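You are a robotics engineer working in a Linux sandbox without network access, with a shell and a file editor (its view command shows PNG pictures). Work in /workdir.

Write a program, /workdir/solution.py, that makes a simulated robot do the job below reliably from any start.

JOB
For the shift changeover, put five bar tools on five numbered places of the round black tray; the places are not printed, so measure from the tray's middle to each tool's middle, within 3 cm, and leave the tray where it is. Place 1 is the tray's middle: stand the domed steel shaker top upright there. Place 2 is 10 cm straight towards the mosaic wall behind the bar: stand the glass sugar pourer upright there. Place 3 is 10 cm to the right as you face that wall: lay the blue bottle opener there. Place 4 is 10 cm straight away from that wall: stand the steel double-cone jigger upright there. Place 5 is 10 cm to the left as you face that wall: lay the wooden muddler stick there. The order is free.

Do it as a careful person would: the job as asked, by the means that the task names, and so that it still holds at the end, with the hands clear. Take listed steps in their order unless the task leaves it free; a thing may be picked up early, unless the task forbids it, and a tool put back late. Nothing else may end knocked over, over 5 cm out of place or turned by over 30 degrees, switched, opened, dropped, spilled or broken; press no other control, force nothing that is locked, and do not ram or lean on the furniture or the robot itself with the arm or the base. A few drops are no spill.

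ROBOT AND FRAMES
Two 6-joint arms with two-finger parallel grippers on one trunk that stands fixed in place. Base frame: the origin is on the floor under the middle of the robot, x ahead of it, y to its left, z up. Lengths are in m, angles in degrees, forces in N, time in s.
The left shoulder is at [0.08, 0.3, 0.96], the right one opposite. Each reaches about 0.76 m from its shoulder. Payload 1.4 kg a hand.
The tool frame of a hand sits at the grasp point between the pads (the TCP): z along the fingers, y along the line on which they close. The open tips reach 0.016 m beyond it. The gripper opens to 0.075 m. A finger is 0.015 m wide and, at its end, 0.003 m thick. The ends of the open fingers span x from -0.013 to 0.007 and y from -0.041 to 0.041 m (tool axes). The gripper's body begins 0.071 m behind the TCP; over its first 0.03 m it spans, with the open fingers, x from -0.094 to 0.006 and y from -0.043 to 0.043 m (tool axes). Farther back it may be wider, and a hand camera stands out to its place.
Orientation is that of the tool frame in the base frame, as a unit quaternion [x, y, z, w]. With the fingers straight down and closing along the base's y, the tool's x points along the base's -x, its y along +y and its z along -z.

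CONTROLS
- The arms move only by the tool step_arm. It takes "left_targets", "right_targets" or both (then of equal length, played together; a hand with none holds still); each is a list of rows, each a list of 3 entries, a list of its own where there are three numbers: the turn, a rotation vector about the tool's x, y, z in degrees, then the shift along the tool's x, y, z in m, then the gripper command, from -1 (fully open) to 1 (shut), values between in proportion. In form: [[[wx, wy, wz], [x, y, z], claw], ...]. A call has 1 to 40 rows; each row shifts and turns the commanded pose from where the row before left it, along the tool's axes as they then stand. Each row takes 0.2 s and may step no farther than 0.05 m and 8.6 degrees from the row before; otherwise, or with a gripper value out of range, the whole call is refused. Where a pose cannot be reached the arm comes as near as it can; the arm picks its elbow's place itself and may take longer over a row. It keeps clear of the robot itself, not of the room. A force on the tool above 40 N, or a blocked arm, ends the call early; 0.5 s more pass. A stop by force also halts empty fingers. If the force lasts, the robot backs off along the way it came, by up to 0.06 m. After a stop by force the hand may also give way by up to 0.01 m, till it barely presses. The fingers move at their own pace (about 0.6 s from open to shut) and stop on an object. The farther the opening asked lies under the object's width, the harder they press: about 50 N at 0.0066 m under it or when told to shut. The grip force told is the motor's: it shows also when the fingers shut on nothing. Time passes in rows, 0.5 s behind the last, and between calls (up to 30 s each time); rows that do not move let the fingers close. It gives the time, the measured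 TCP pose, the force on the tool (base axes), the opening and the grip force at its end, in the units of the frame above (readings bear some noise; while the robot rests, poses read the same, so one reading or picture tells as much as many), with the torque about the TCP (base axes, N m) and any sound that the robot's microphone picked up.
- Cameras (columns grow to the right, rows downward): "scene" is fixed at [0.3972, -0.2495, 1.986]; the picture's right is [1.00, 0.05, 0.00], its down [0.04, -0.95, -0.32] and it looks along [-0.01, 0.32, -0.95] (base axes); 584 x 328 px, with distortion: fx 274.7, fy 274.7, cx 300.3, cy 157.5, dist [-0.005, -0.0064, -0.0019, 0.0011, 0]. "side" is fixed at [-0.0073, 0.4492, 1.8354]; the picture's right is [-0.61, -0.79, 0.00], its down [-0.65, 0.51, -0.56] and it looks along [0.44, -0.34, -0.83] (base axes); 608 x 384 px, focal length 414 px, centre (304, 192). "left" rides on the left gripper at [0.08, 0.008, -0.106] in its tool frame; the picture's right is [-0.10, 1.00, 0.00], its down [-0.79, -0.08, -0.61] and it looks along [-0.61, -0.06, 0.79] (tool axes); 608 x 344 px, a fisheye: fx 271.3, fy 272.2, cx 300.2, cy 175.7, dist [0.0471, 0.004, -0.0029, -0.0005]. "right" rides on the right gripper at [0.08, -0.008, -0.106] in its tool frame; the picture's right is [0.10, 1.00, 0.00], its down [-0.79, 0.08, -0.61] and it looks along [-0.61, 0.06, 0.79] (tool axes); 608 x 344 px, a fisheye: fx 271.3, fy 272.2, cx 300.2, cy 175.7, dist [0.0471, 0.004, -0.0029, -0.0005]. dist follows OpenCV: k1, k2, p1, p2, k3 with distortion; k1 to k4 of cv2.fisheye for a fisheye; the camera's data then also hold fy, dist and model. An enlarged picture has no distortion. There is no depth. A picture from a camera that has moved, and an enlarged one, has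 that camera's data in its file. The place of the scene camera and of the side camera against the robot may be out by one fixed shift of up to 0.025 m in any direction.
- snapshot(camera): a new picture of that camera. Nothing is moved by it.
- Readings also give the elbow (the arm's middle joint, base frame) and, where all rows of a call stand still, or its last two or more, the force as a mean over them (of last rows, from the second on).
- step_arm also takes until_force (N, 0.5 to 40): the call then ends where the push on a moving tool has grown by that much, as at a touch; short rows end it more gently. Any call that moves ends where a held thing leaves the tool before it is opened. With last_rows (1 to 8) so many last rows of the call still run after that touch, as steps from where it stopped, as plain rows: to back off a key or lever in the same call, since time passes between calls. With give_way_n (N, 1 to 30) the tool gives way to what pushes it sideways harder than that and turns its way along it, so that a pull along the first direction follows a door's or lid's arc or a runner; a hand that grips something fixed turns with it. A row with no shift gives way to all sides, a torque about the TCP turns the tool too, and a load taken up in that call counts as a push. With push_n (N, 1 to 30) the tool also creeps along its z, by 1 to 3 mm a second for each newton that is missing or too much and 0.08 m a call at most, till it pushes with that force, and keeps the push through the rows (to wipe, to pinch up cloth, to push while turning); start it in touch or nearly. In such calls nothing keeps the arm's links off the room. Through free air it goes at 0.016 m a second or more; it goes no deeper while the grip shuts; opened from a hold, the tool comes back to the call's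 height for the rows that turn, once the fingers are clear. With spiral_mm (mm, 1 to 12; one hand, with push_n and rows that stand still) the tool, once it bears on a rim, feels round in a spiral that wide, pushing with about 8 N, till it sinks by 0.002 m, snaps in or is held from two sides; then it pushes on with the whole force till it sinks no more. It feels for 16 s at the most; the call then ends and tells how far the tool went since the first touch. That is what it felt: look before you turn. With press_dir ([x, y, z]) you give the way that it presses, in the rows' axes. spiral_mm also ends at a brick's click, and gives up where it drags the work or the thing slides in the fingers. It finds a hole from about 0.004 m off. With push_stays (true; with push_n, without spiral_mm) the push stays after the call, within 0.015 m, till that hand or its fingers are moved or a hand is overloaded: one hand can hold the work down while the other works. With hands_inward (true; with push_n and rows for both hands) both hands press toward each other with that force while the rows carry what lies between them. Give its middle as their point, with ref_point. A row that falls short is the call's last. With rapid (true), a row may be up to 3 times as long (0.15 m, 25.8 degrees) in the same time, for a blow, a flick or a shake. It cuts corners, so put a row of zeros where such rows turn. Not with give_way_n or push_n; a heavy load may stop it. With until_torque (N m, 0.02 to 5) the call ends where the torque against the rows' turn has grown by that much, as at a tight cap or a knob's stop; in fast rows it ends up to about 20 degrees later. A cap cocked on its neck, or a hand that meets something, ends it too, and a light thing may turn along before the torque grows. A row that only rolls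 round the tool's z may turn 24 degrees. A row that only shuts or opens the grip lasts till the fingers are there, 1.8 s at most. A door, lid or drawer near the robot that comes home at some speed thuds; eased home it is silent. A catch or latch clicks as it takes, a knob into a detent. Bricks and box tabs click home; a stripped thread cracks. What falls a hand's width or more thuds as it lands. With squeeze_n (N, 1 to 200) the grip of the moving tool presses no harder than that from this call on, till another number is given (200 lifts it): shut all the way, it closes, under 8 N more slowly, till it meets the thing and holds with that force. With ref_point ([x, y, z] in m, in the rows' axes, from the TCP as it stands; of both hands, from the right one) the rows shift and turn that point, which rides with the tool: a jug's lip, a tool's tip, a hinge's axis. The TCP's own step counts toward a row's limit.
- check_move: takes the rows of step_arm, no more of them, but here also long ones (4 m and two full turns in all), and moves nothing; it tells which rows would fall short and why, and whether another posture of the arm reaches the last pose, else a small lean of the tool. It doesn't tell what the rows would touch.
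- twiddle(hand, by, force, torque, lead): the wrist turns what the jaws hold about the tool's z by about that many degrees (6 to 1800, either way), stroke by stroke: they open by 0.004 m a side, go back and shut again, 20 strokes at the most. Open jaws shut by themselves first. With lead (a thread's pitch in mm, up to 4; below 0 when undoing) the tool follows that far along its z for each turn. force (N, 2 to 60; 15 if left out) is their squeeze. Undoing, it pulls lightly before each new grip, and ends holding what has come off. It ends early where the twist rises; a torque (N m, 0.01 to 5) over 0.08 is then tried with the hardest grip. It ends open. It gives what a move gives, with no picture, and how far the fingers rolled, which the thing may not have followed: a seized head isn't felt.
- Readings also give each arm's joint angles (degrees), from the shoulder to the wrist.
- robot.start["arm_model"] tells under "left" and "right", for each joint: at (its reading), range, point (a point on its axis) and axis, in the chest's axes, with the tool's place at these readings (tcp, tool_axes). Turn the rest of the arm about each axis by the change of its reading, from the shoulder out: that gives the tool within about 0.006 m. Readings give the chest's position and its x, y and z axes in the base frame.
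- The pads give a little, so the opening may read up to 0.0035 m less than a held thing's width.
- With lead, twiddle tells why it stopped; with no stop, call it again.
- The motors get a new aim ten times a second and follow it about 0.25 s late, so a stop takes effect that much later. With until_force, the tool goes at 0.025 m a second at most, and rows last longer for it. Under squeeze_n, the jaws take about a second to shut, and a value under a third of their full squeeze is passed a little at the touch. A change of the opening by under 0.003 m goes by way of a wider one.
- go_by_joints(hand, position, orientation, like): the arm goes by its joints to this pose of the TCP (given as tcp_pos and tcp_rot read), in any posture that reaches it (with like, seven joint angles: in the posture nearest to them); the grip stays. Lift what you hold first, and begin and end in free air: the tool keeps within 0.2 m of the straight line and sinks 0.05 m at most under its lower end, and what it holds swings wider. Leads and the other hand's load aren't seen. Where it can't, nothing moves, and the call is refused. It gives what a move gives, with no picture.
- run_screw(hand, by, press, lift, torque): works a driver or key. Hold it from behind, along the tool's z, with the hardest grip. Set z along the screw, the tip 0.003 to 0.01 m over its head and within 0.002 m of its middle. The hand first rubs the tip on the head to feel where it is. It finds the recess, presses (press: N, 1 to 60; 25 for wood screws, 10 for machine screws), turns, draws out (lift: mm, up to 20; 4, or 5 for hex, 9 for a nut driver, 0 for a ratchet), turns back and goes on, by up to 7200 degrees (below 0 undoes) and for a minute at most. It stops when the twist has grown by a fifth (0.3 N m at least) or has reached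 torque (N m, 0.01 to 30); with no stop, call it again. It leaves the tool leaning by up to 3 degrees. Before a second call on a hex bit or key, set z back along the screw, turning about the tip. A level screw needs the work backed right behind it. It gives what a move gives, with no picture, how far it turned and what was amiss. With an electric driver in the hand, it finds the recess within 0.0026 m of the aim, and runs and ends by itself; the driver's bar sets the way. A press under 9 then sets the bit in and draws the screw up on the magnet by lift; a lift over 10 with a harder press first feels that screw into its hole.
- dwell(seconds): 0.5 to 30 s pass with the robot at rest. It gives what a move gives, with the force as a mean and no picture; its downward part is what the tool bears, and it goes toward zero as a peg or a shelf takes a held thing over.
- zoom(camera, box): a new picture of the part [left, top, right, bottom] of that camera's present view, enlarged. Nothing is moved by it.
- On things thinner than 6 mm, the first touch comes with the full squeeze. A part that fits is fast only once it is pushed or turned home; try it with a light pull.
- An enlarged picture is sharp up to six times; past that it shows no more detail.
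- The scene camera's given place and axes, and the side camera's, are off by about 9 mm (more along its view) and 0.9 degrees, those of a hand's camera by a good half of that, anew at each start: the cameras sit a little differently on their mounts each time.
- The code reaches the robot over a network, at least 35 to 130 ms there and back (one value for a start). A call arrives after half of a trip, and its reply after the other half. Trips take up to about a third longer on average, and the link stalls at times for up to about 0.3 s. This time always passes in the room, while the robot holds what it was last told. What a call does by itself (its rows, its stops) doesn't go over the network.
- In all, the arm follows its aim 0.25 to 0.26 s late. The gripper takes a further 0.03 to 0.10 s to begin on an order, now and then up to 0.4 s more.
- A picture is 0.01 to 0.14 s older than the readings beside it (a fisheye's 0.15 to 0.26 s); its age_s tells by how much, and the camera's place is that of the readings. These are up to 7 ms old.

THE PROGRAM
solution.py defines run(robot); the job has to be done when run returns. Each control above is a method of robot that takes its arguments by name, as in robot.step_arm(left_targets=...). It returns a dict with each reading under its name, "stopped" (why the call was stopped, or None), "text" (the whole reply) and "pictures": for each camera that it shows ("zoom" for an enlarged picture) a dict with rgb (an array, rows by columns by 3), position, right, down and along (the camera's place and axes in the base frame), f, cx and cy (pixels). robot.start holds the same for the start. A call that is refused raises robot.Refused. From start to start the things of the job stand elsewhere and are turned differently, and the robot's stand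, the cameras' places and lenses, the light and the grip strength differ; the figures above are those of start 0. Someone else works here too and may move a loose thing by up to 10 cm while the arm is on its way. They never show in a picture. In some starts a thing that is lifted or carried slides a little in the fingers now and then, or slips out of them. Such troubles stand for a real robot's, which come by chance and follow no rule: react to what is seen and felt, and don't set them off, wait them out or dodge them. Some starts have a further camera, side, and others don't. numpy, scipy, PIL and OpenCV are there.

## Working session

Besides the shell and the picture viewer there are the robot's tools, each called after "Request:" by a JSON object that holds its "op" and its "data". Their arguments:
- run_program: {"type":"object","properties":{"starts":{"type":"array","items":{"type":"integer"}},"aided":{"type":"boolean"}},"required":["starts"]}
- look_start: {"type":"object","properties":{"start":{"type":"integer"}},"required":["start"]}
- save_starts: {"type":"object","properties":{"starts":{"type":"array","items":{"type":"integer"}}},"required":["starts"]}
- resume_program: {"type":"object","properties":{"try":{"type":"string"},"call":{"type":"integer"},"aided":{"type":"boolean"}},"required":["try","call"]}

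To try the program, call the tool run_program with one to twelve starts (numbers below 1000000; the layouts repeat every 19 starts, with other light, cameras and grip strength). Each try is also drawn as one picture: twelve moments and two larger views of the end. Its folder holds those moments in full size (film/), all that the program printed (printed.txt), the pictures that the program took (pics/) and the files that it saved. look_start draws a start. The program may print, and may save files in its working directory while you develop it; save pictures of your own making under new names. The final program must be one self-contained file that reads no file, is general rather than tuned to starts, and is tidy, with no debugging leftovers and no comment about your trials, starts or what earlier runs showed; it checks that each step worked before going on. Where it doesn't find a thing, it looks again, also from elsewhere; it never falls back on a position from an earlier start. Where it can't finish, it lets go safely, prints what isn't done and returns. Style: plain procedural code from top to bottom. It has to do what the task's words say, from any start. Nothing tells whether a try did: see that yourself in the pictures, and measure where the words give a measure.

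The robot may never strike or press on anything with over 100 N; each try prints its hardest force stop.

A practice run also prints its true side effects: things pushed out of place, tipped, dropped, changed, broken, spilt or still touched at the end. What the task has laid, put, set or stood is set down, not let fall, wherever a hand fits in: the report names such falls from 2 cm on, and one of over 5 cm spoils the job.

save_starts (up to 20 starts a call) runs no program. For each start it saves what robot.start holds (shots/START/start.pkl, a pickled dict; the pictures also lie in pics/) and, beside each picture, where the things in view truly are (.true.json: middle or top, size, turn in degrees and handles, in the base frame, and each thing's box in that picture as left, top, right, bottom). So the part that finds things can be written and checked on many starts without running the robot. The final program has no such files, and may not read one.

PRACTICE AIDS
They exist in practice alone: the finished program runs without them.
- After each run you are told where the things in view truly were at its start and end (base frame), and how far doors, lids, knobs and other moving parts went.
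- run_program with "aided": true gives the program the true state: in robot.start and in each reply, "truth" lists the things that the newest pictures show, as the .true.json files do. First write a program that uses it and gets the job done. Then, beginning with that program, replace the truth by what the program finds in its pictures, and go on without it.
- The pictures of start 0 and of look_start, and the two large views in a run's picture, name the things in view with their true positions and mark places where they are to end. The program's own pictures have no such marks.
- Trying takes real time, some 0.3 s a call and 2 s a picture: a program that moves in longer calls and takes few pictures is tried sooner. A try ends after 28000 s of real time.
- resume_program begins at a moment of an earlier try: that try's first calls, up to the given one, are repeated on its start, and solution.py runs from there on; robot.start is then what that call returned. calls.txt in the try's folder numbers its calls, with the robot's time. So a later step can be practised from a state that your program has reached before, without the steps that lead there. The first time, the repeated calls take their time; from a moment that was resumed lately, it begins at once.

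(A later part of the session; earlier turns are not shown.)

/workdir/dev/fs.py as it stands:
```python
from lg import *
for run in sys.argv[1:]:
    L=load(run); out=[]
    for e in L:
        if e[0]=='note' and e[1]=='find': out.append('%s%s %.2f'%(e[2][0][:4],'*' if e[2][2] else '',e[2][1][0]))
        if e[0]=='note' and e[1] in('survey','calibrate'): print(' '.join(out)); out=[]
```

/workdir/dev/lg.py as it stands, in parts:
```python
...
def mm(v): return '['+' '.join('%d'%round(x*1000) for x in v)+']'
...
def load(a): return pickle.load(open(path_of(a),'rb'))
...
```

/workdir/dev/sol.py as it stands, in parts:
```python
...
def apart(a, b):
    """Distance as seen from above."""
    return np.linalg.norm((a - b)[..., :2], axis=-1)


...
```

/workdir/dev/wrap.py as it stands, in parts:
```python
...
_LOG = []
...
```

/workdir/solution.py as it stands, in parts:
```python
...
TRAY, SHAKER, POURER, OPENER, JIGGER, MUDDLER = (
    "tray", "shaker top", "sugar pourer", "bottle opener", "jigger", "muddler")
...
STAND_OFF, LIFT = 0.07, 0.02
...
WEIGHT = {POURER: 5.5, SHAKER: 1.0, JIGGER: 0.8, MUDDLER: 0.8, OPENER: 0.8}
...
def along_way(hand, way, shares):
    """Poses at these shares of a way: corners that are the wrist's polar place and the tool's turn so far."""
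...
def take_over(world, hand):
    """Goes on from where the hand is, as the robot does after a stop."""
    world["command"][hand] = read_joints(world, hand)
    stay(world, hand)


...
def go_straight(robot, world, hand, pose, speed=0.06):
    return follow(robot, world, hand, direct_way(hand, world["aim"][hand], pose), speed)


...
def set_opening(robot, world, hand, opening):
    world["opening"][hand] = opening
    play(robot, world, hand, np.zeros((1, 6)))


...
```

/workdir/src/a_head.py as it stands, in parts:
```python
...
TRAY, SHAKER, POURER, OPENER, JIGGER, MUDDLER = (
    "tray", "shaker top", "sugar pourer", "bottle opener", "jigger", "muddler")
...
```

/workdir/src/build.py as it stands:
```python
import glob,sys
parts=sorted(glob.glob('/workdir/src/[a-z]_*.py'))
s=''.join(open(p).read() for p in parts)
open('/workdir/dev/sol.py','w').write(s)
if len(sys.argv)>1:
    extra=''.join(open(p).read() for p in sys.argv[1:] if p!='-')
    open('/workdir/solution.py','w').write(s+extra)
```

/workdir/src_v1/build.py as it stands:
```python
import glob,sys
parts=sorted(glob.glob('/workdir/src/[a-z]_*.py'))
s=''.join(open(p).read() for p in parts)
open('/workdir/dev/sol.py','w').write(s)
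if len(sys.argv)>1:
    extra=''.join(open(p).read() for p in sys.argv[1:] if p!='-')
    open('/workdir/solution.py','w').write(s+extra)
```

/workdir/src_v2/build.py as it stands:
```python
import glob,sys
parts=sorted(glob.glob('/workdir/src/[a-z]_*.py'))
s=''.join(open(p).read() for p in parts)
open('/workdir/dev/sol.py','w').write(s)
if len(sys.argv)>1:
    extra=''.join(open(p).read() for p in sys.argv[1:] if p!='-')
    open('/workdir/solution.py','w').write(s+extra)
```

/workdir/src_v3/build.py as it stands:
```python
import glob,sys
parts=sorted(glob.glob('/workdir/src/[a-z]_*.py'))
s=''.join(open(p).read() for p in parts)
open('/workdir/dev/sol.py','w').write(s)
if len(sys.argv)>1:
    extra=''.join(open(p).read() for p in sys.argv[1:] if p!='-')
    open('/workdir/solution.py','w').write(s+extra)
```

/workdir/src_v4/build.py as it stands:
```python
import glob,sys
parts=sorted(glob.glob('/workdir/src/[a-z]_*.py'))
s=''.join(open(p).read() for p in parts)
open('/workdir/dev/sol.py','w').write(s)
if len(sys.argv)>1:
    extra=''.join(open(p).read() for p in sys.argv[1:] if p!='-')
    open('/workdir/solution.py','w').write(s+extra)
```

Request:
{"op": "run_program", "data": {"starts": [63,64,65,66,67,68,69,70,71,72,73,74], "aided": true}}

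```text
start 63: the program ran to its end; ended at 374 s after 160 calls; force stops 0; side effects: none; picture: runs/022_start63/film.png
truly, at the start (base frame, m): shaker top middle [0.48, -0.21, 0.946], turned 12.0 degrees; round tray middle [0.549, 0.041, 0.912], turned -90.0 degrees; sugar pourer middle [0.695, -0.248, 0.967], turned -65.0 degrees; bottle opener middle [0.499, -0.439, 0.912], turned 0.0 degrees; jigger middle [0.545, 0.431, 0.944], turned 59.0 degrees; muddler middle [0.572, 0.246, 0.914], turned 0.0 degrees
truly, at the end (base frame, m): shaker top middle [0.552, 0.041, 0.95], turned 43.0 degrees; round tray middle [0.549, 0.041, 0.912], turned -90.0 degrees; sugar pourer middle [0.651, 0.041, 0.971], turned -45.0 degrees; bottle opener middle [0.547, -0.058, 0.916], turned 2.0 degrees; jigger middle [0.456, 0.043, 0.948], turned 9.0 degrees; muddler middle [0.554, 0.134, 0.918], turned 1.0 degrees

start 64: the program ran to its end; ended at 362 s after 153 calls; force stops 0; side effects: none; picture: runs/022_start64/film.png
truly, at the start (base frame, m): shaker top middle [0.425, -0.195, 0.946], turned 168.0 degrees; round tray middle [0.61, 0.071, 0.912], turned -90.0 degrees; sugar pourer middle [0.641, -0.188, 0.967], turned 122.0 degrees; bottle opener middle [0.476, -0.412, 0.912], turned 0.0 degrees; jigger middle [0.482, 0.442, 0.944], turned 74.0 degrees; muddler middle [0.526, 0.384, 0.914], turned 0.0 degrees
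truly, at the end (base frame, m): shaker top middle [0.607, 0.069, 0.95], turned -159.0 degrees; round tray middle [0.61, 0.071, 0.912], turned -90.0 degrees; sugar pourer middle [0.712, 0.071, 0.971], turned 125.0 degrees; bottle opener middle [0.608, -0.029, 0.916], turned 0.0 degrees; jigger middle [0.518, 0.071, 0.948], turned 24.0 degrees; muddler middle [0.609, 0.164, 0.918], turned 0.0 degrees

start 65: the program ran to its end; ended at 357 s after 148 calls; force stops 0; side effects: none; picture: runs/022_start65/film.png
truly, at the start (base frame, m): shaker top middle [0.491, -0.178, 0.946], turned 10.0 degrees; round tray middle [0.579, 0.058, 0.912], turned -90.0 degrees; sugar pourer middle [0.635, -0.195, 0.967], turned -155.0 degrees; bottle opener middle [0.571, -0.296, 0.912], turned 0.0 degrees; jigger middle [0.596, 0.375, 0.944], turned 64.0 degrees; muddler middle [0.525, 0.291, 0.914], turned 0.0 degrees
truly, at the end (base frame, m): shaker top middle [0.584, 0.055, 0.95], turned 19.0 degrees; round tray middle [0.579, 0.058, 0.912], turned -90.0 degrees; sugar pourer middle [0.686, 0.056, 0.971], turned -127.0 degrees; bottle opener middle [0.576, -0.043, 0.916], turned -1.0 degrees; jigger middle [0.483, 0.06, 0.948], turned 25.0 degrees; muddler middle [0.584, 0.149, 0.918], turned 0.0 degrees

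start 66: the program ran to its end; ended at 376 s after 167 calls; force stops 0; side effects: none; picture: runs/022_start66/film.png
truly, at the start (base frame, m): shaker top middle [0.468, -0.203, 0.946], turned 175.0 degrees; round tray middle [0.498, 0.138, 0.912], turned -90.0 degrees; sugar pourer middle [0.58, -0.159, 0.967], turned 144.0 degrees; bottle opener middle [0.666, -0.265, 0.912], turned 0.0 degrees; jigger middle [0.678, 0.498, 0.944], turned 149.0 degrees; muddler middle [0.646, 0.386, 0.914], turned 0.0 degrees
truly, at the end (base frame, m): shaker top middle [0.501, 0.138, 0.95], turned -154.0 degrees; round tray middle [0.498, 0.138, 0.912], turned -90.0 degrees; sugar pourer middle [0.606, 0.135, 0.971], turned 174.0 degrees; bottle opener middle [0.502, 0.039, 0.916], turned -1.0 degrees; jigger middle [0.403, 0.143, 0.948], turned 101.0 degrees; muddler middle [0.504, 0.232, 0.918], turned 1.0 degrees

start 67: the program ran to its end; ended at 359 s after 156 calls; force stops 0; side effects: none; picture: runs/022_start67/film.png
truly, at the start (base frame, m): shaker top middle [0.487, -0.367, 0.946], turned 179.0 degrees; round tray middle [0.566, -0.102, 0.912], turned -90.0 degrees; sugar pourer middle [0.662, -0.473, 0.967], turned -59.0 degrees; bottle opener middle [0.495, -0.472, 0.912], turned 0.0 degrees; jigger middle [0.647, 0.296, 0.944], turned 102.0 degrees; muddler middle [0.602, 0.15, 0.914], turned 0.0 degrees
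truly, at the end (base frame, m): shaker top middle [0.57, -0.1, 0.95], turned -151.0 degrees; round tray middle [0.566, -0.102, 0.912], turned -90.0 degrees; sugar pourer middle [0.665, -0.101, 0.971], turned -31.0 degrees; bottle opener middle [0.563, -0.201, 0.916], turned 0.0 degrees; jigger middle [0.475, -0.113, 0.948], turned 66.0 degrees; muddler middle [0.575, -0.009, 0.918], turned 0.0 degrees

start 68: the program ran to its end; ended at 362 s after 153 calls; force stops 0; side effects: none; picture: runs/022_start68/film.png
truly, at the start (base frame, m): shaker top middle [0.62, -0.224, 0.946], turned -67.0 degrees; round tray middle [0.623, 0.049, 0.912], turned -90.0 degrees; sugar pourer middle [0.803, -0.208, 0.967], turned -176.0 degrees; bottle opener middle [0.742, -0.368, 0.912], turned 0.0 degrees; jigger middle [0.704, 0.514, 0.944], turned 105.0 degrees; muddler middle [0.635, 0.341, 0.914], turned 0.0 degrees
truly, at the end (base frame, m): shaker top middle [0.631, 0.047, 0.95], turned -47.0 degrees; round tray middle [0.623, 0.049, 0.912], turned -90.0 degrees; sugar pourer middle [0.732, 0.052, 0.971], turned -147.0 degrees; bottle opener middle [0.627, -0.052, 0.916], turned 1.0 degrees; jigger middle [0.524, 0.056, 0.948], turned 56.0 degrees; muddler middle [0.626, 0.141, 0.918], turned 0.0 degrees

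start 69: the program ran to its end; ended at 367 s after 153 calls; force stops 0; side effects: none; picture: runs/022_start69/film.png
truly, at the start (base frame, m): shaker top middle [0.501, -0.206, 0.946], turned 82.0 degrees; round tray middle [0.559, 0.081, 0.912], turned -90.0 degrees; sugar pourer middle [0.666, -0.278, 0.967], turned 109.0 degrees; bottle opener middle [0.546, -0.358, 0.912], turned 0.0 degrees; jigger middle [0.647, 0.526, 0.944], turned 12.0 degrees; muddler middle [0.494, 0.394, 0.914], turned 0.0 degrees
truly, at the end (base frame, m): shaker top middle [0.567, 0.082, 0.95], turned 112.0 degrees; round tray middle [0.559, 0.081, 0.912], turned -90.0 degrees; sugar pourer middle [0.665, 0.079, 0.971], turned 128.0 degrees; bottle opener middle [0.563, -0.019, 0.916], turned 1.0 degrees; jigger middle [0.46, 0.084, 0.948], turned -38.0 degrees; muddler middle [0.559, 0.175, 0.918], turned 0.0 degrees

start 70: the program ran to its end; ended at 368 s after 155 calls; force stops 0; side effects: none; picture: runs/022_start70/film.png
truly, at the start (base frame, m): shaker top middle [0.52, -0.182, 0.946], turned -13.0 degrees; round tray middle [0.572, 0.115, 0.912], turned -90.0 degrees; sugar pourer middle [0.664, -0.169, 0.967], turned 114.0 degrees; bottle opener middle [0.637, -0.271, 0.912], turned 0.0 degrees; jigger middle [0.667, 0.443, 0.944], turned 152.0 degrees; muddler middle [0.651, 0.372, 0.914], turned 0.0 degrees
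truly, at the end (base frame, m): shaker top middle [0.578, 0.113, 0.95], turned 17.0 degrees; round tray middle [0.572, 0.115, 0.912], turned -90.0 degrees; sugar pourer middle [0.681, 0.115, 0.971], turned 174.0 degrees; bottle opener middle [0.572, 0.016, 0.916], turned 1.0 degrees; jigger middle [0.475, 0.116, 0.948], turned 122.0 degrees; muddler middle [0.57, 0.209, 0.918], turned 0.0 degrees

start 71: the program ran to its end; ended at 359 s after 154 calls; force stops 0; side effects: none; picture: runs/022_start71/film.png
truly, at the start (base frame, m): shaker top middle [0.519, -0.158, 0.946], turned 6.0 degrees; round tray middle [0.52, 0.099, 0.912], turned -90.0 degrees; sugar pourer middle [0.674, -0.17, 0.967], turned -56.0 degrees; bottle opener middle [0.612, -0.313, 0.912], turned 0.0 degrees; jigger middle [0.541, 0.52, 0.944], turned 177.0 degrees; muddler middle [0.646, 0.352, 0.914], turned 0.0 degrees
truly, at the end (base frame, m): shaker top middle [0.53, 0.099, 0.95], turned 26.0 degrees; round tray middle [0.52, 0.099, 0.912], turned -90.0 degrees; sugar pourer middle [0.63, 0.095, 0.971], turned -25.0 degrees; bottle opener middle [0.529, 0.001, 0.916], turned 1.0 degrees; jigger middle [0.424, 0.097, 0.948], turned 127.0 degrees; muddler middle [0.519, 0.192, 0.918], turned 0.0 degrees

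start 72: the program ran to its end; ended at 456 s after 181 calls; force stops 0; side effects: none; picture: runs/022_start72/film.png
truly, at the start (base frame, m): shaker top middle [0.416, -0.194, 0.946], turned 82.0 degrees; round tray middle [0.581, 0.088, 0.912], turned -90.0 degrees; sugar pourer middle [0.528, -0.173, 0.967], turned -127.0 degrees; bottle opener middle [0.56, -0.409, 0.912], turned 0.0 degrees; jigger middle [0.489, 0.549, 0.944], turned 97.0 degrees; muddler middle [0.577, 0.31, 0.914], turned 0.0 degrees
truly, at the end (base frame, m): shaker top middle [0.574, 0.091, 0.95], turned 112.0 degrees; round tray middle [0.581, 0.088, 0.912], turned -90.0 degrees; sugar pourer middle [0.688, 0.084, 0.971], turned -103.0 degrees; bottle opener middle [0.582, -0.012, 0.916], turned 1.0 degrees; jigger middle [0.485, 0.09, 0.948], turned 37.0 degrees; muddler middle [0.578, 0.183, 0.918], turned 0.0 degrees

start 73: the program ran to its end; ended at 362 s after 154 calls; force stops 0; side effects: none; picture: runs/022_start73/film.png
truly, at the start (base frame, m): shaker top middle [0.559, -0.339, 0.946], turned -15.0 degrees; round tray middle [0.526, -0.063, 0.912], turned -90.0 degrees; sugar pourer middle [0.68, -0.385, 0.967], turned 120.0 degrees; bottle opener middle [0.51, -0.506, 0.912], turned 0.0 degrees; jigger middle [0.571, 0.346, 0.944], turned -105.0 degrees; muddler middle [0.645, 0.178, 0.914], turned 0.0 degrees
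truly, at the end (base frame, m): shaker top middle [0.532, -0.062, 0.95], turned 25.0 degrees; round tray middle [0.526, -0.063, 0.912], turned -90.0 degrees; sugar pourer middle [0.628, -0.067, 0.971], turned 160.0 degrees; bottle opener middle [0.524, -0.163, 0.916], turned 2.0 degrees; jigger middle [0.431, -0.066, 0.948], turned -156.0 degrees; muddler middle [0.527, 0.032, 0.918], turned 0.0 degrees

start 74: the program ran to its end; ended at 458 s after 199 calls; force stops 0; side effects: none; picture: runs/022_start74/film.png
truly, at the start (base frame, m): shaker top middle [0.42, -0.11, 0.946], turned -90.0 degrees; round tray middle [0.483, 0.123, 0.912], turned -90.0 degrees; sugar pourer middle [0.677, -0.182, 0.967], turned -35.0 degrees; bottle opener middle [0.545, -0.186, 0.912], turned 0.0 degrees; jigger middle [0.501, 0.59, 0.944], turned 116.0 degrees; muddler middle [0.478, 0.368, 0.914], turned 0.0 degrees
truly, at the end (base frame, m): shaker top middle [0.485, 0.122, 0.95], turned -64.0 degrees; round tray middle [0.483, 0.123, 0.912], turned -90.0 degrees; sugar pourer middle [0.59, 0.122, 0.971], turned -5.0 degrees; bottle opener middle [0.484, 0.024, 0.916], turned 0.0 degrees; jigger middle [0.389, 0.121, 0.948], turned 56.0 degrees; muddler middle [0.486, 0.218, 0.918], turned 0.0 degrees
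```

```bash
cd /workdir/dev; python st.py 022; python fs.py 022_start72 022_start74
```

```text
022_start63 moves 5 worst  8 mudd 
022_start64 moves 5 worst  8 jigg 
022_start65 moves 5 worst 10 mudd 
022_start66 moves 5 worst  8 suga 69 look shak 0.41 [0 3 -4]
022_start67 moves 5 worst 14 jigg 
022_start68 moves 5 worst  9 suga 109 look bott 0.37 [1 4 0]
022_start69 moves 5 worst  8 shak 86 look shak 0.41 [-1 2 0]
022_start70 moves 5 worst  9 suga 63 look shak 0.41 [-4 -2 6]
022_start71 moves 5 worst 10 suga 
022_start72 moves 6 worst  8 suga 42 suga: row 9 (left hand): the held thing left the tool; th | 42 suga carry FAILED | 61 HANDSEARCH
022_start73 moves 5 worst  6 shak 
022_start74 moves 6 worst  7 suga TILT muddler 46 mudd: row 10 (left hand): the held thing left the tool; t | 46 mudd carry FAILED | 67 HANDSEARCH
tray 0.98 mudd 0.95 bott 0.82 suga 0.98 shak 0.89 jigg 0.79
tray* 0.98 mudd* 0.95 bott* 0.83 suga* 1.11 shak* 0.94 jigg* 0.85
tray 0.98 mudd 0.95 bott 0.82 shak 0.90 jigg 0.79 suga* 1.06
tray 0.98 mudd 0.95 bott 0.82 suga 1.12 shak 0.92 jigg 0.78
tray 0.98 mudd 0.97 bott 0.82 suga 1.10 shak 0.93 jigg 0.79
tray 0.98 mudd 0.98 bott 0.82 suga 1.09 shak 0.76 jigg 0.79
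tray 0.98 mudd 0.98 bott 0.85 suga 1.10 shak 0.75 jigg 0.79
tray 0.98 mudd 0.98 bott 0.85 suga 1.09 shak 0.77 jigg 0.70
tray 0.93 mudd 0.97 bott 0.85 suga 1.03 shak 0.87 jigg 1.04
tray* 0.94 mudd* 0.98 bott* 0.85 suga* 1.10 shak* 0.89 jigg* 0.93
tray 0.94 bott 0.85 suga 1.01 shak 0.85 jigg 1.05 mudd* 0.96
tray 0.94 mudd 0.95 bott 0.85 suga 1.01 shak 0.85 jigg 1.05
tray 0.94 mudd 0.95 bott 0.84 suga 1.10 shak 0.85 jigg 1.05
tray 0.94 mudd 0.94 bott 0.84 suga 1.09 shak 0.86 jigg 1.06
tray 0.94 mudd 0.95 bott 0.80 suga 1.09 shak 0.88 jigg 1.05
tray 0.95 mudd 0.94 bott 0.81 suga 1.10 shak 0.89 jigg 1.02
```

```bash
cd /workdir/dev; cat > sp.py <<'EOF'
"""slip events"""
from lg import *
NM={'round tray':TRAY}
for f in sorted(glob.glob('/workdir/runs/0[12]*/log.pkl')):
    run=f.split('/')[3]
    if run<'017': continue
    L=load(run); n=0; T={}; pend=None; mv=0
    for e in L:
        if e[0]=='note' and e[1]=='next_move' and e[2][0]: M=e[2][0]; mv+=1
        if e[0]=='note' and e[1]=='follow' and pend and 'hand' not in pend: pend['hand']=e[2][2][0]
        if e[0]=='call':
            n+=1
            for t in e[3].get('truth') or []:
                nm=NM.get(t['name'],t['name'])
                if pend and nm==M['name'] and e[1]=='zoom':
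                    c=np.array(t['centre']); tr=np.array(T[TRAY]['centre'])
                    print(run,'move',mv,nm,pend['s'],'rows',pend['rows'],'from',mm(pend['from']),'hand rel. pick',mm(pend['hand']-M['pick'][0]),'thing moved',mm(c-pend['from']),'r',round(1000*apart(c,tr)),'tilt',t['tilt']); pend=None
                T[nm]=t
            if e[3].get('stopped') and 'left the tool' in e[3]['stopped']:
                pend=dict(s=e[3]['stopped'][11:18],rows=len([v for k,v in e[2].items() if 'targets' in k][0]),**{'from':np.array(T[M['name']]['centre'])})
EOF
python sp.py
```

```text
017_start2 move 1 bottle opener row 13  rows 29 from [503 -332 911] hand rel. pick [-41 163 112] thing moved [0 0 0] r 460 tilt 18
018_start15 move 3 sugar pourer row 10  rows 24 from [529 -177 967] hand rel. pick [33 57 102] thing moved [0 0 0] r 270 tilt 0
019_start41 move 2 muddler row 9 ( rows 13 from [538 281 914] hand rel. pick [-45 -75 62] thing moved [0 0 0] r 202 tilt 36
020_start58 move 2 muddler row 16  rows 16 from [493 170 915] hand rel. pick [-116 -169 28] thing moved [0 0 0] r 64 tilt 162
020_start61 move 4 shaker top row 10  rows 24 from [464 -28 946] hand rel. pick [28 80 61] thing moved [0 0 0] r 312 tilt 0
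022_start72 move 1 sugar pourer row 9 ( rows 22 from [525 -169 967] hand rel. pick [26 46 104] thing moved [0 0 0] r 263 tilt 0
022_start74 move 1 muddler row 10  rows 13 from [482 328 914] hand rel. pick [0 -116 51] thing moved [0 0 0] r 205 tilt 18
```

```bash
cd /workdir/dev; python lg.py 022_start72 36 46 | cut -c1-260; python - <<'EOF'
from lg import *
L=load('022_start72'); n=0
for e in L:
    if e[0]=='call':
        n+=1
        if n==41: p0=e[3]
        if n==42:
            print(e[3]['text'][-700:]); rows=e[2]['left_targets']; 
            print(p0['left_tcp_pos'],e[3]['left_tcp_pos'])
            R=Rotation.from_quat(p0['left_tcp_rot']).as_matrix(); p=np.zeros(3)
            for w,d,c in rows:
                p=p+R@d; R=R@Rotation.from_rotvec(w,degrees=True).as_matrix(); print(mm(p),end=' ')
            print([ (t['name'],t['centre'],t['tilt']) for t in e[3].get('truth',[])])
EOF
```

```text
36 LOOK sugar pourer 0.56 shift [-2 -4 8] yaw 0
37  t138 l aim [501 -144 1062] err [-1 0 2] rot 0.5 trim [-0.2  0.6 -0.6  0.7 -0.2  0.4] dq [ 0.2 -0.8  0.6 -0.6 -0.3 -0.3] F [-4 4 -2] w 74.8 
38  t140 l aim [516 -162 1043] err [-1 1 -2] rot 0.5 trim [-0.2  0.8 -0.6  0.6  0.3  0.3] dq [ 0.2 -0.9  0.8 -0.3 -0.1 -0.1] F [-4 5 -2] w 74.8 
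39  t142 l aim [529 -177 1027] err [1 0 1] rot 0.4 trim [-0.2  0.9 -0.8  0.3  0.1  0.1] dq [ 0.2 -0.7  0.3 -0.2 -0.1  0.3] F [-4 7 -2] w 74.8 
40 left claw 1.00 w 0.0532 grip 50.9 F [-3 4 1]
41  t146 l aim [529 -177 1027] err [2 0 3] rot 0.7 trim [0. 0. 0. 0. 0. 0.] dq [0.1 1.6 0.4 2.5 0.  0.4] F [2 -2 -3] w 53.2 
42 step_arm STOP stopped in row 9 (left hand): the held thing left the tool; the commanded pose is now the measured one []
42  t149 l aim [683 88 1044] err [-126 -215 80] rot 21.3 trim [0. 0. 0. 0. 0. 0.] dq [0. 0. 0. 0. 0. 0.] F [1 -0 2] w 0.0 FAILED
42 carry FAILED
43  t150 l aim [557 -127 1124] err [0 0 0] rot 0.1 trim [0. 0. 0. 0. 0. 0.] dq [ 0.  -0.   0.1 -0.1 -0.1 -0.1] F [0 -1 2] w 0.0 
44 left claw -1.00 w 0.0744 grip 0.0 F [-2 1 -0]
45  t154 l aim [512 -90 1161] err [4 -3 -8] rot 0.5 trim [0. 0. 0. 0. 0. 0.] dq [ 0.1  1.3 -0.5 -0.3 -0.4  0.1] F [7 -8 4] w 74.4 
46  t164 l aim [94 602 1120] err [7 1 3] rot 0.9 trim [0. 0. 0. 0. 0. 0.] dq [-1.7  0.1 -0.5 -0.2  0.9 -0.8] F [1 -3 -4] w 74.4 
left_finger_force: 39.2
left_joint angles: [41.8, 38.0, 0.0, 53.8, 9.7, 92.3, -3.6]
left_elbow: [0.1937, 0.176, 1.1709]
right_tcp_pos: [0.0878, -0.6027, 1.1228]
right_tcp_rot: [0.64, 0.7, -0.213, 0.234]
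right_contact_force: [0.1, -0.3, -0.6]
right_ft_torque: [0.0, 0.01, 0.02]
right_gripper_width: 0.0749
right_finger_force: 0.1
right_joint angles: [-84.8, -10.1, 0.0, 85.0, 68.1, 90.0, 0.1]
right_elbow: [0.0592, -0.272, 1.2217]
left joints allow a turn about the tool's z of: [110.0, -120.0]
chest position: [0.0001, -0.0001, 0.96]
chest axes: [[1.0, 0.0, 0.0], [0.0, 1.0, 0.0], [0.0, 0.0, 1.0]]
stopped in row 9 (left hand): the held thing left the tool; the commanded pose is now the measured one
[0.5297, -0.1803, 1.0364] [0.555, -0.1301, 1.1297]
[1 -1 7] [1 -2 20] [2 -3 40] [8 8 48] [14 22 54] [21 36 61] [26 50 67] [31 64 73] [42 80 74] [53 97 73] [63 114 73] [73 131 72] [83 149 72] [92 167 71] [101 185 69] [113 200 65] [125 216 60] [137 232 55] [148 248 51] [155 260 48] [158 265 46] [158 265 46] [('shaker top', [0.416, -0.194, 0.946], 0), ('round tray', [0.581, 0.088, 0.912], 0), ('sugar pourer', [0.525, -0.169, 0.967], 0), ('bottle opener', [0.56, -0.409, 0.912], 0), ('jigger', [0.489, 0.549, 0.944], 0), ('muddler', [0.577, 0.31, 0.914], 0)]
```

```bash
cd /workdir/dev; cat wrap.py > wrap_drop.py; cat >> wrap_drop.py <<'EOF'

# ======== development only: let one thing go over the rim, to practise the recovery
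import time as _t2
_carry = carry
_rng = np.random.default_rng(int(_t2.time() * 1000) % 100000)
_victim = [[POURER, SHAKER, JIGGER, POURER, JIGGER, MUDDLER, OPENER][_rng.integers(7)]]
def carry(robot, world, hand, name, way):
    if _victim and name == _victim[0]:
        _victim.pop()
        r = _rng.uniform(0.135, 0.2)
        shares = np.linspace(0, 1, 200); poses = along_way(hand, way, shares)
        i = np.argmax(apart(poses[0], world['things'][TRAY]['middle']) < r)
        world["trim"][hand], world["load"][hand] = np.zeros(6), WEIGHT[name]
        go_straight(robot, world, hand, world["aim"][hand], 0.04)
        for j in (i // 3, 2 * i // 3, i):
            go_straight(robot, world, hand, (poses[0][j], poses[1][j]), 0.11)
        set_opening(robot, world, hand, 0.075)
        take_over(world, hand)
        print('DROP', name, 'r %.3f' % r, 'lift %.3f' % (poses[0][i][2] - way[0][0][2] + LIFT))
        _LOG.append(('note', 'drop', (name, r), 0))
        return False
    return _carry(robot, world, hand, name, way)
EOF
cd ../src; python build.py ../dev/wrap_drop.py; tail -5 ../solution.py
```

```text
        take_over(world, hand)
        print('DROP', name, 'r %.3f' % r, 'lift %.3f' % (poses[0][i][2] - way[0][0][2] + LIFT))
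        _LOG.append(('note', 'drop', (name, r), 0))
        return False
    return _carry(robot, world, hand, name, way)
```

Request:
{"op": "run_program", "data": {"starts": [75,76,77,78,79,80,81,82,83,84,85,86], "aided": true}}

```text
start 75: the program ran to its end; ended at 501 s after 218 calls; force stops 0; side effects: none; picture: runs/023_start75/film.png
truly, at the start (base frame, m): shaker top middle [0.474, -0.104, 0.946], turned 10.0 degrees; round tray middle [0.419, 0.144, 0.912], turned -90.0 degrees; sugar pourer middle [0.694, -0.036, 0.967], turned 76.0 degrees; bottle opener middle [0.563, -0.277, 0.912], turned 0.0 degrees; jigger middle [0.601, 0.516, 0.944], turned 94.0 degrees; muddler middle [0.616, 0.405, 0.914], turned 0.0 degrees
truly, at the end (base frame, m): shaker top middle [0.421, 0.144, 0.95], turned -53.0 degrees; round tray middle [0.419, 0.144, 0.912], turned -90.0 degrees; sugar pourer middle [0.526, 0.14, 0.971], turned 75.0 degrees; bottle opener middle [0.424, 0.041, 0.916], turned 2.0 degrees; jigger middle [0.321, 0.148, 0.948], turned 44.0 degrees; muddler middle [0.411, 0.238, 0.918], turned 1.0 degrees
DROP shaker top r 0.159 lift 0.052

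start 76: the program ran to its end; ended at 1097 s after 451 calls; force stops 0; side effects: sugar pourer tipped; sugar pourer was dropped, not set down; picture: runs/023_start76/film.png
truly, at the start (base frame, m): shaker top middle [0.401, -0.261, 0.946], turned 151.0 degrees; round tray middle [0.527, 0.028, 0.912], turned -90.0 degrees; sugar pourer middle [0.514, -0.212, 0.967], turned 91.0 degrees; bottle opener middle [0.499, -0.364, 0.912], turned 0.0 degrees; jigger middle [0.499, 0.541, 0.944], turned -11.0 degrees; muddler middle [0.521, 0.391, 0.914], turned 0.0 degrees
truly, at the end (base frame, m): shaker top middle [0.53, 0.028, 0.95], turned -159.0 degrees; round tray middle [0.527, 0.028, 0.912], turned -90.0 degrees; sugar pourer middle [0.617, -0.003, 0.935], turned 173.0 degrees; bottle opener middle [0.532, -0.071, 0.916], turned 1.0 degrees; jigger middle [0.427, 0.03, 0.948], turned -68.0 degrees; muddler middle [0.528, 0.121, 0.918], turned 0.0 degrees
DROP sugar pourer r 0.136 lift 0.058
Not done: the sugar pourer was not found.

start 77: the program ran to its end; ended at 622 s after 316 calls; force stops 0; side effects: muddler was let fall 5 cm into its place; picture: runs/023_start77/film.png
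truly, at the start (base frame, m): shaker top middle [0.505, -0.155, 0.946], turned -44.0 degrees; round tray middle [0.485, 0.106, 0.912], turned -90.0 degrees; sugar pourer middle [0.734, -0.088, 0.967], turned -174.0 degrees; bottle opener middle [0.529, -0.372, 0.912], turned 0.0 degrees; jigger middle [0.454, 0.34, 0.944], turned 107.0 degrees; muddler middle [0.604, 0.37, 0.914], turned 0.0 degrees
truly, at the end (base frame, m): shaker top middle [0.49, 0.107, 0.95], turned -34.0 degrees; round tray middle [0.485, 0.106, 0.912], turned -90.0 degrees; sugar pourer middle [0.586, 0.106, 0.971], turned -134.0 degrees; bottle opener middle [0.484, 0.007, 0.916], turned 2.0 degrees; jigger middle [0.385, 0.107, 0.948], turned 70.0 degrees; muddler middle [0.533, 0.29, 0.913], turned -10.0 degrees
DROP muddler r 0.180 lift 0.052
Not done: the muddler is not on its place.

start 78: the program ran to its end; ended at 518 s after 237 calls; force stops 0; side effects: none; picture: runs/023_start78/film.png
truly, at the start (base frame, m): shaker top middle [0.507, -0.153, 0.946], turned 44.0 degrees; round tray middle [0.476, 0.127, 0.912], turned -90.0 degrees; sugar pourer middle [0.649, -0.229, 0.967], turned -172.0 degrees; bottle opener middle [0.528, -0.409, 0.912], turned 0.0 degrees; jigger middle [0.622, 0.547, 0.944], turned -95.0 degrees; muddler middle [0.561, 0.379, 0.914], turned 0.0 degrees
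truly, at the end (base frame, m): shaker top middle [0.477, 0.125, 0.95], turned 74.0 degrees; round tray middle [0.477, 0.126, 0.912], turned -90.0 degrees; sugar pourer middle [0.579, 0.122, 0.971], turned -127.0 degrees; bottle opener middle [0.475, 0.027, 0.916], turned 2.0 degrees; jigger middle [0.378, 0.129, 0.948], turned -145.0 degrees; muddler middle [0.482, 0.22, 0.918], turned 0.0 degrees
DROP sugar pourer r 0.136 lift 0.053

start 79: the program ran to its end; ended at 885 s after 347 calls; force stops 0; side effects: sugar pourer tipped; sugar pourer was dropped, not set down; picture: runs/023_start79/film.png
truly, at the start (base frame, m): shaker top middle [0.408, -0.197, 0.946], turned -145.0 degrees; round tray middle [0.513, 0.081, 0.912], turned -90.0 degrees; sugar pourer middle [0.649, -0.158, 0.967], turned 103.0 degrees; bottle opener middle [0.485, -0.369, 0.912], turned 0.0 degrees; jigger middle [0.464, 0.424, 0.944], turned 88.0 degrees; muddler middle [0.558, 0.308, 0.914], turned 0.0 degrees
truly, at the end (base frame, m): shaker top middle [0.523, 0.084, 0.95], turned -125.0 degrees; round tray middle [0.513, 0.081, 0.912], turned -90.0 degrees; sugar pourer middle [0.659, -0.159, 0.931], turned 3.0 degrees; bottle opener middle [0.512, -0.018, 0.916], turned 2.0 degrees; jigger middle [0.419, 0.082, 0.948], turned 39.0 degrees; muddler middle [0.514, 0.173, 0.918], turned 1.0 degrees
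DROP sugar pourer r 0.173 lift 0.058
Not done: the sugar pourer was not found.

start 80: the program ran to its end; ended at 487 s after 216 calls; force stops 0; side effects: jigger tipped; jigger was dropped, not set down; jigger was let fall 6 cm into its place; picture: runs/023_start80/film.png
truly, at the start (base frame, m): shaker top middle [0.458, -0.048, 0.946], turned -98.0 degrees; round tray middle [0.54, 0.275, 0.912], turned -90.0 degrees; sugar pourer middle [0.669, -0.069, 0.967], turned -29.0 degrees; bottle opener middle [0.463, -0.207, 0.912], turned 0.0 degrees; jigger middle [0.545, 0.681, 0.944], turned 86.0 degrees; muddler middle [0.426, 0.575, 0.914], turned 0.0 degrees
truly, at the end (base frame, m): shaker top middle [0.544, 0.272, 0.95], turned -57.0 degrees; round tray middle [0.54, 0.275, 0.912], turned -90.0 degrees; sugar pourer middle [0.643, 0.27, 0.971], turned 7.0 degrees; bottle opener middle [0.551, 0.172, 0.916], turned 0.0 degrees; jigger middle [0.483, 0.525, 0.92], turned 5.0 degrees; muddler middle [0.542, 0.367, 0.918], turned 0.0 degrees
DROP jigger r 0.178 lift 0.053
Not done: the jigger was not found.

start 81: the program ran to its end; ended at 440 s after 205 calls; force stops 0; side effects: none; picture: runs/023_start81/film.png
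truly, at the start (base frame, m): shaker top middle [0.476, -0.11, 0.946], turned -84.0 degrees; round tray middle [0.542, 0.144, 0.912], turned -90.0 degrees; sugar pourer middle [0.622, -0.251, 0.967], turned 143.0 degrees; bottle opener middle [0.513, -0.373, 0.912], turned 0.0 degrees; jigger middle [0.582, 0.558, 0.944], turned 58.0 degrees; muddler middle [0.592, 0.391, 0.914], turned 0.0 degrees
truly, at the end (base frame, m): shaker top middle [0.549, 0.144, 0.95], turned -56.0 degrees; round tray middle [0.543, 0.144, 0.912], turned -90.0 degrees; sugar pourer middle [0.653, 0.143, 0.971], turned 169.0 degrees; bottle opener middle [0.544, 0.046, 0.916], turned 1.0 degrees; jigger middle [0.447, 0.151, 0.948], turned 9.0 degrees; muddler middle [0.536, 0.24, 0.918], turned 0.0 degrees
DROP sugar pourer r 0.138 lift 0.060

start 82: the program ran to its end; ended at 544 s after 238 calls; force stops 0; side effects: jigger tipped; jigger was let fall 3 cm into its place; picture: runs/023_start82/film.png
truly, at the start (base frame, m): shaker top middle [0.48, -0.21, 0.946], turned 12.0 degrees; round tray middle [0.549, 0.041, 0.912], turned -90.0 degrees; sugar pourer middle [0.695, -0.248, 0.967], turned -65.0 degrees; bottle opener middle [0.499, -0.439, 0.912], turned 0.0 degrees; jigger middle [0.545, 0.431, 0.944], turned 59.0 degrees; muddler middle [0.572, 0.246, 0.914], turned 0.0 degrees
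truly, at the end (base frame, m): shaker top middle [0.553, 0.042, 0.95], turned 43.0 degrees; round tray middle [0.549, 0.041, 0.912], turned -90.0 degrees; sugar pourer middle [0.653, 0.041, 0.971], turned -44.0 degrees; bottle opener middle [0.548, -0.059, 0.916], turned 1.0 degrees; jigger middle [0.493, 0.336, 0.92], turned 143.0 degrees; muddler middle [0.549, 0.134, 0.918], turned 0.0 degrees
DROP jigger r 0.191 lift 0.053
Not done: the jigger was not found.

start 83: the program ran to its end; ended at 394 s after 178 calls; force stops 0; side effects: bottle opener was dropped, not set down; bottle opener was let fall 7 cm into its place; picture: runs/023_start83/film.png
truly, at the start (base frame, m): shaker top middle [0.425, -0.195, 0.946], turned 168.0 degrees; round tray middle [0.61, 0.071, 0.912], turned -90.0 degrees; sugar pourer middle [0.641, -0.188, 0.967], turned 122.0 degrees; bottle opener middle [0.476, -0.412, 0.912], turned 0.0 degrees; jigger middle [0.482, 0.442, 0.944], turned 74.0 degrees; muddler middle [0.526, 0.384, 0.914], turned 0.0 degrees
truly, at the end (base frame, m): shaker top middle [0.61, 0.07, 0.95], turned -169.0 degrees; round tray middle [0.61, 0.071, 0.912], turned -90.0 degrees; sugar pourer middle [0.715, 0.074, 0.971], turned 125.0 degrees; bottle opener middle [0.591, -0.125, 0.912], turned -21.0 degrees; jigger middle [0.515, 0.072, 0.948], turned 24.0 degrees; muddler middle [0.604, 0.164, 0.918], turned 0.0 degrees
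DROP bottle opener r 0.185 lift 0.066
Not done: the bottle opener is not on its place.

start 84: the program ran to its end; ended at 448 s after 205 calls; force stops 0; side effects: none; picture: runs/023_start84/film.png
truly, at the start (base frame, m): shaker top middle [0.491, -0.178, 0.946], turned 10.0 degrees; round tray middle [0.579, 0.058, 0.912], turned -90.0 degrees; sugar pourer middle [0.635, -0.195, 0.967], turned -155.0 degrees; bottle opener middle [0.571, -0.296, 0.912], turned 0.0 degrees; jigger middle [0.596, 0.375, 0.944], turned 64.0 degrees; muddler middle [0.525, 0.291, 0.914], turned 0.0 degrees
truly, at the end (base frame, m): shaker top middle [0.587, 0.056, 0.95], turned 19.0 degrees; round tray middle [0.579, 0.058, 0.912], turned -90.0 degrees; sugar pourer middle [0.683, 0.053, 0.971], turned -156.0 degrees; bottle opener middle [0.583, -0.046, 0.916], turned 0.0 degrees; jigger middle [0.484, 0.059, 0.948], turned 25.0 degrees; muddler middle [0.585, 0.151, 0.918], turned 0.0 degrees
DROP bottle opener r 0.186 lift 0.061

start 85: the program ran to its end; ended at 493 s after 227 calls; force stops 0; side effects: none; picture: runs/023_start85/film.png
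truly, at the start (base frame, m): shaker top middle [0.468, -0.203, 0.946], turned 175.0 degrees; round tray middle [0.498, 0.138, 0.912], turned -90.0 degrees; sugar pourer middle [0.58, -0.159, 0.967], turned 144.0 degrees; bottle opener middle [0.666, -0.265, 0.912], turned 0.0 degrees; jigger middle [0.678, 0.498, 0.944], turned 149.0 degrees; muddler middle [0.646, 0.386, 0.914], turned 0.0 degrees
truly, at the end (base frame, m): shaker top middle [0.499, 0.139, 0.95], turned -168.0 degrees; round tray middle [0.498, 0.138, 0.912], turned -90.0 degrees; sugar pourer middle [0.592, 0.14, 0.971], turned 173.0 degrees; bottle opener middle [0.504, 0.037, 0.916], turned -1.0 degrees; jigger middle [0.404, 0.139, 0.948], turned 100.0 degrees; muddler middle [0.498, 0.231, 0.918], turned 1.0 degrees
DROP sugar pourer r 0.162 lift 0.054

start 86: the program ran to its end; ended at 420 s after 203 calls; force stops 0; side effects: bottle opener was let fall 4 cm into its place; picture: runs/023_start86/film.png
truly, at the start (base frame, m): shaker top middle [0.487, -0.367, 0.946], turned 179.0 degrees; round tray middle [0.566, -0.102, 0.912], turned -90.0 degrees; sugar pourer middle [0.662, -0.473, 0.967], turned -59.0 degrees; bottle opener middle [0.495, -0.472, 0.912], turned 0.0 degrees; jigger middle [0.647, 0.296, 0.944], turned 102.0 degrees; muddler middle [0.602, 0.15, 0.914], turned 0.0 degrees
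truly, at the end (base frame, m): shaker top middle [0.574, -0.097, 0.95], turned -151.0 degrees; round tray middle [0.57, -0.099, 0.912], turned -90.0 degrees; sugar pourer middle [0.669, -0.1, 0.971], turned -29.0 degrees; bottle opener middle [0.57, -0.199, 0.911], turned -5.0 degrees; jigger middle [0.472, -0.099, 0.948], turned 62.0 degrees; muddler middle [0.572, -0.007, 0.918], turned 0.0 degrees
DROP bottle opener r 0.162 lift 0.069
```

```bash
cd /workdir/dev; python st.py 023 | cut -c1-700
```

```text
023_start75 moves 6 worst 10 mudd 112 HANDSEARCH | 157 HANDSEARCH | 196 look shak 0.39 [-2 -2 0]
023_start76 moves 7 worst 32 suga TILT sugar pourer 63 look shak 0.52 [-25 -65 0] | 81 HANDSEARCH | 129 HANDSEARCH | 153 HANDSEARCH | 177 shak: row 10 (right hand): the held thing left the tool;  | 177 shak carry FAILED | 198 HANDSEARCH | 222 HANDSEARCH | 240 look shak 0.33 [-2 -1 -1] | 269 HANDSEARCH | 293 HANDSEARCH | 340 HANDSEARCH | 364 HANDSEARCH | 411 HANDSEARCH | 435 HANDSEARCH
023_start77 moves 11 worst 96 mudd TILT muddler 93 HANDSEARCH
023_start78 moves 7 worst  7 mudd 65 look shak 0.59 [-64 -17 1] | 83 HANDSEARCH | 131 HANDSEARCH | 133 suga find_way FAILED
023_start79 moves 5 worst 244 suga TILT sugar pourer 93 HANDSEARCH | 117 HANDSEARCH | 164 HANDSEARCH | 188 HANDSEARCH | 236 HANDSEARCH | 260 HANDSEARCH | 307 HANDSEARCH | 331 HANDSEARCH
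023_start80 moves 6 worst 253 jigg TILT jigger 178 HANDSEARCH | 201 HANDSEARCH
023_start81 moves 6 worst 10 suga 94 HANDSEARCH
023_start82 moves 6 worst 298 jigg TILT jigger 162 HANDSEARCH | 180 look jigg 0.15 [-87 49 1] | 198 HANDSEARCH | 222 HANDSEARCH
023_start83 moves 5 worst 97 bott 162 HANDSEARCH
023_start84 moves 7 worst  9 mudd 127 HANDSEARCH
023_start85 moves 7 worst  7 mudd 61 look shak 0.52 [-17 -60 0] | 78 HANDSEARCH | 101 suga: row 7 (right hand): the held thing left the tool; t | 124 HANDSEARCH
023_start86 moves 6 worst  8 mudd TILT bottle opener 87 look shak 0.36 [-4 0 -1] | 140 HANDSEARCH
```

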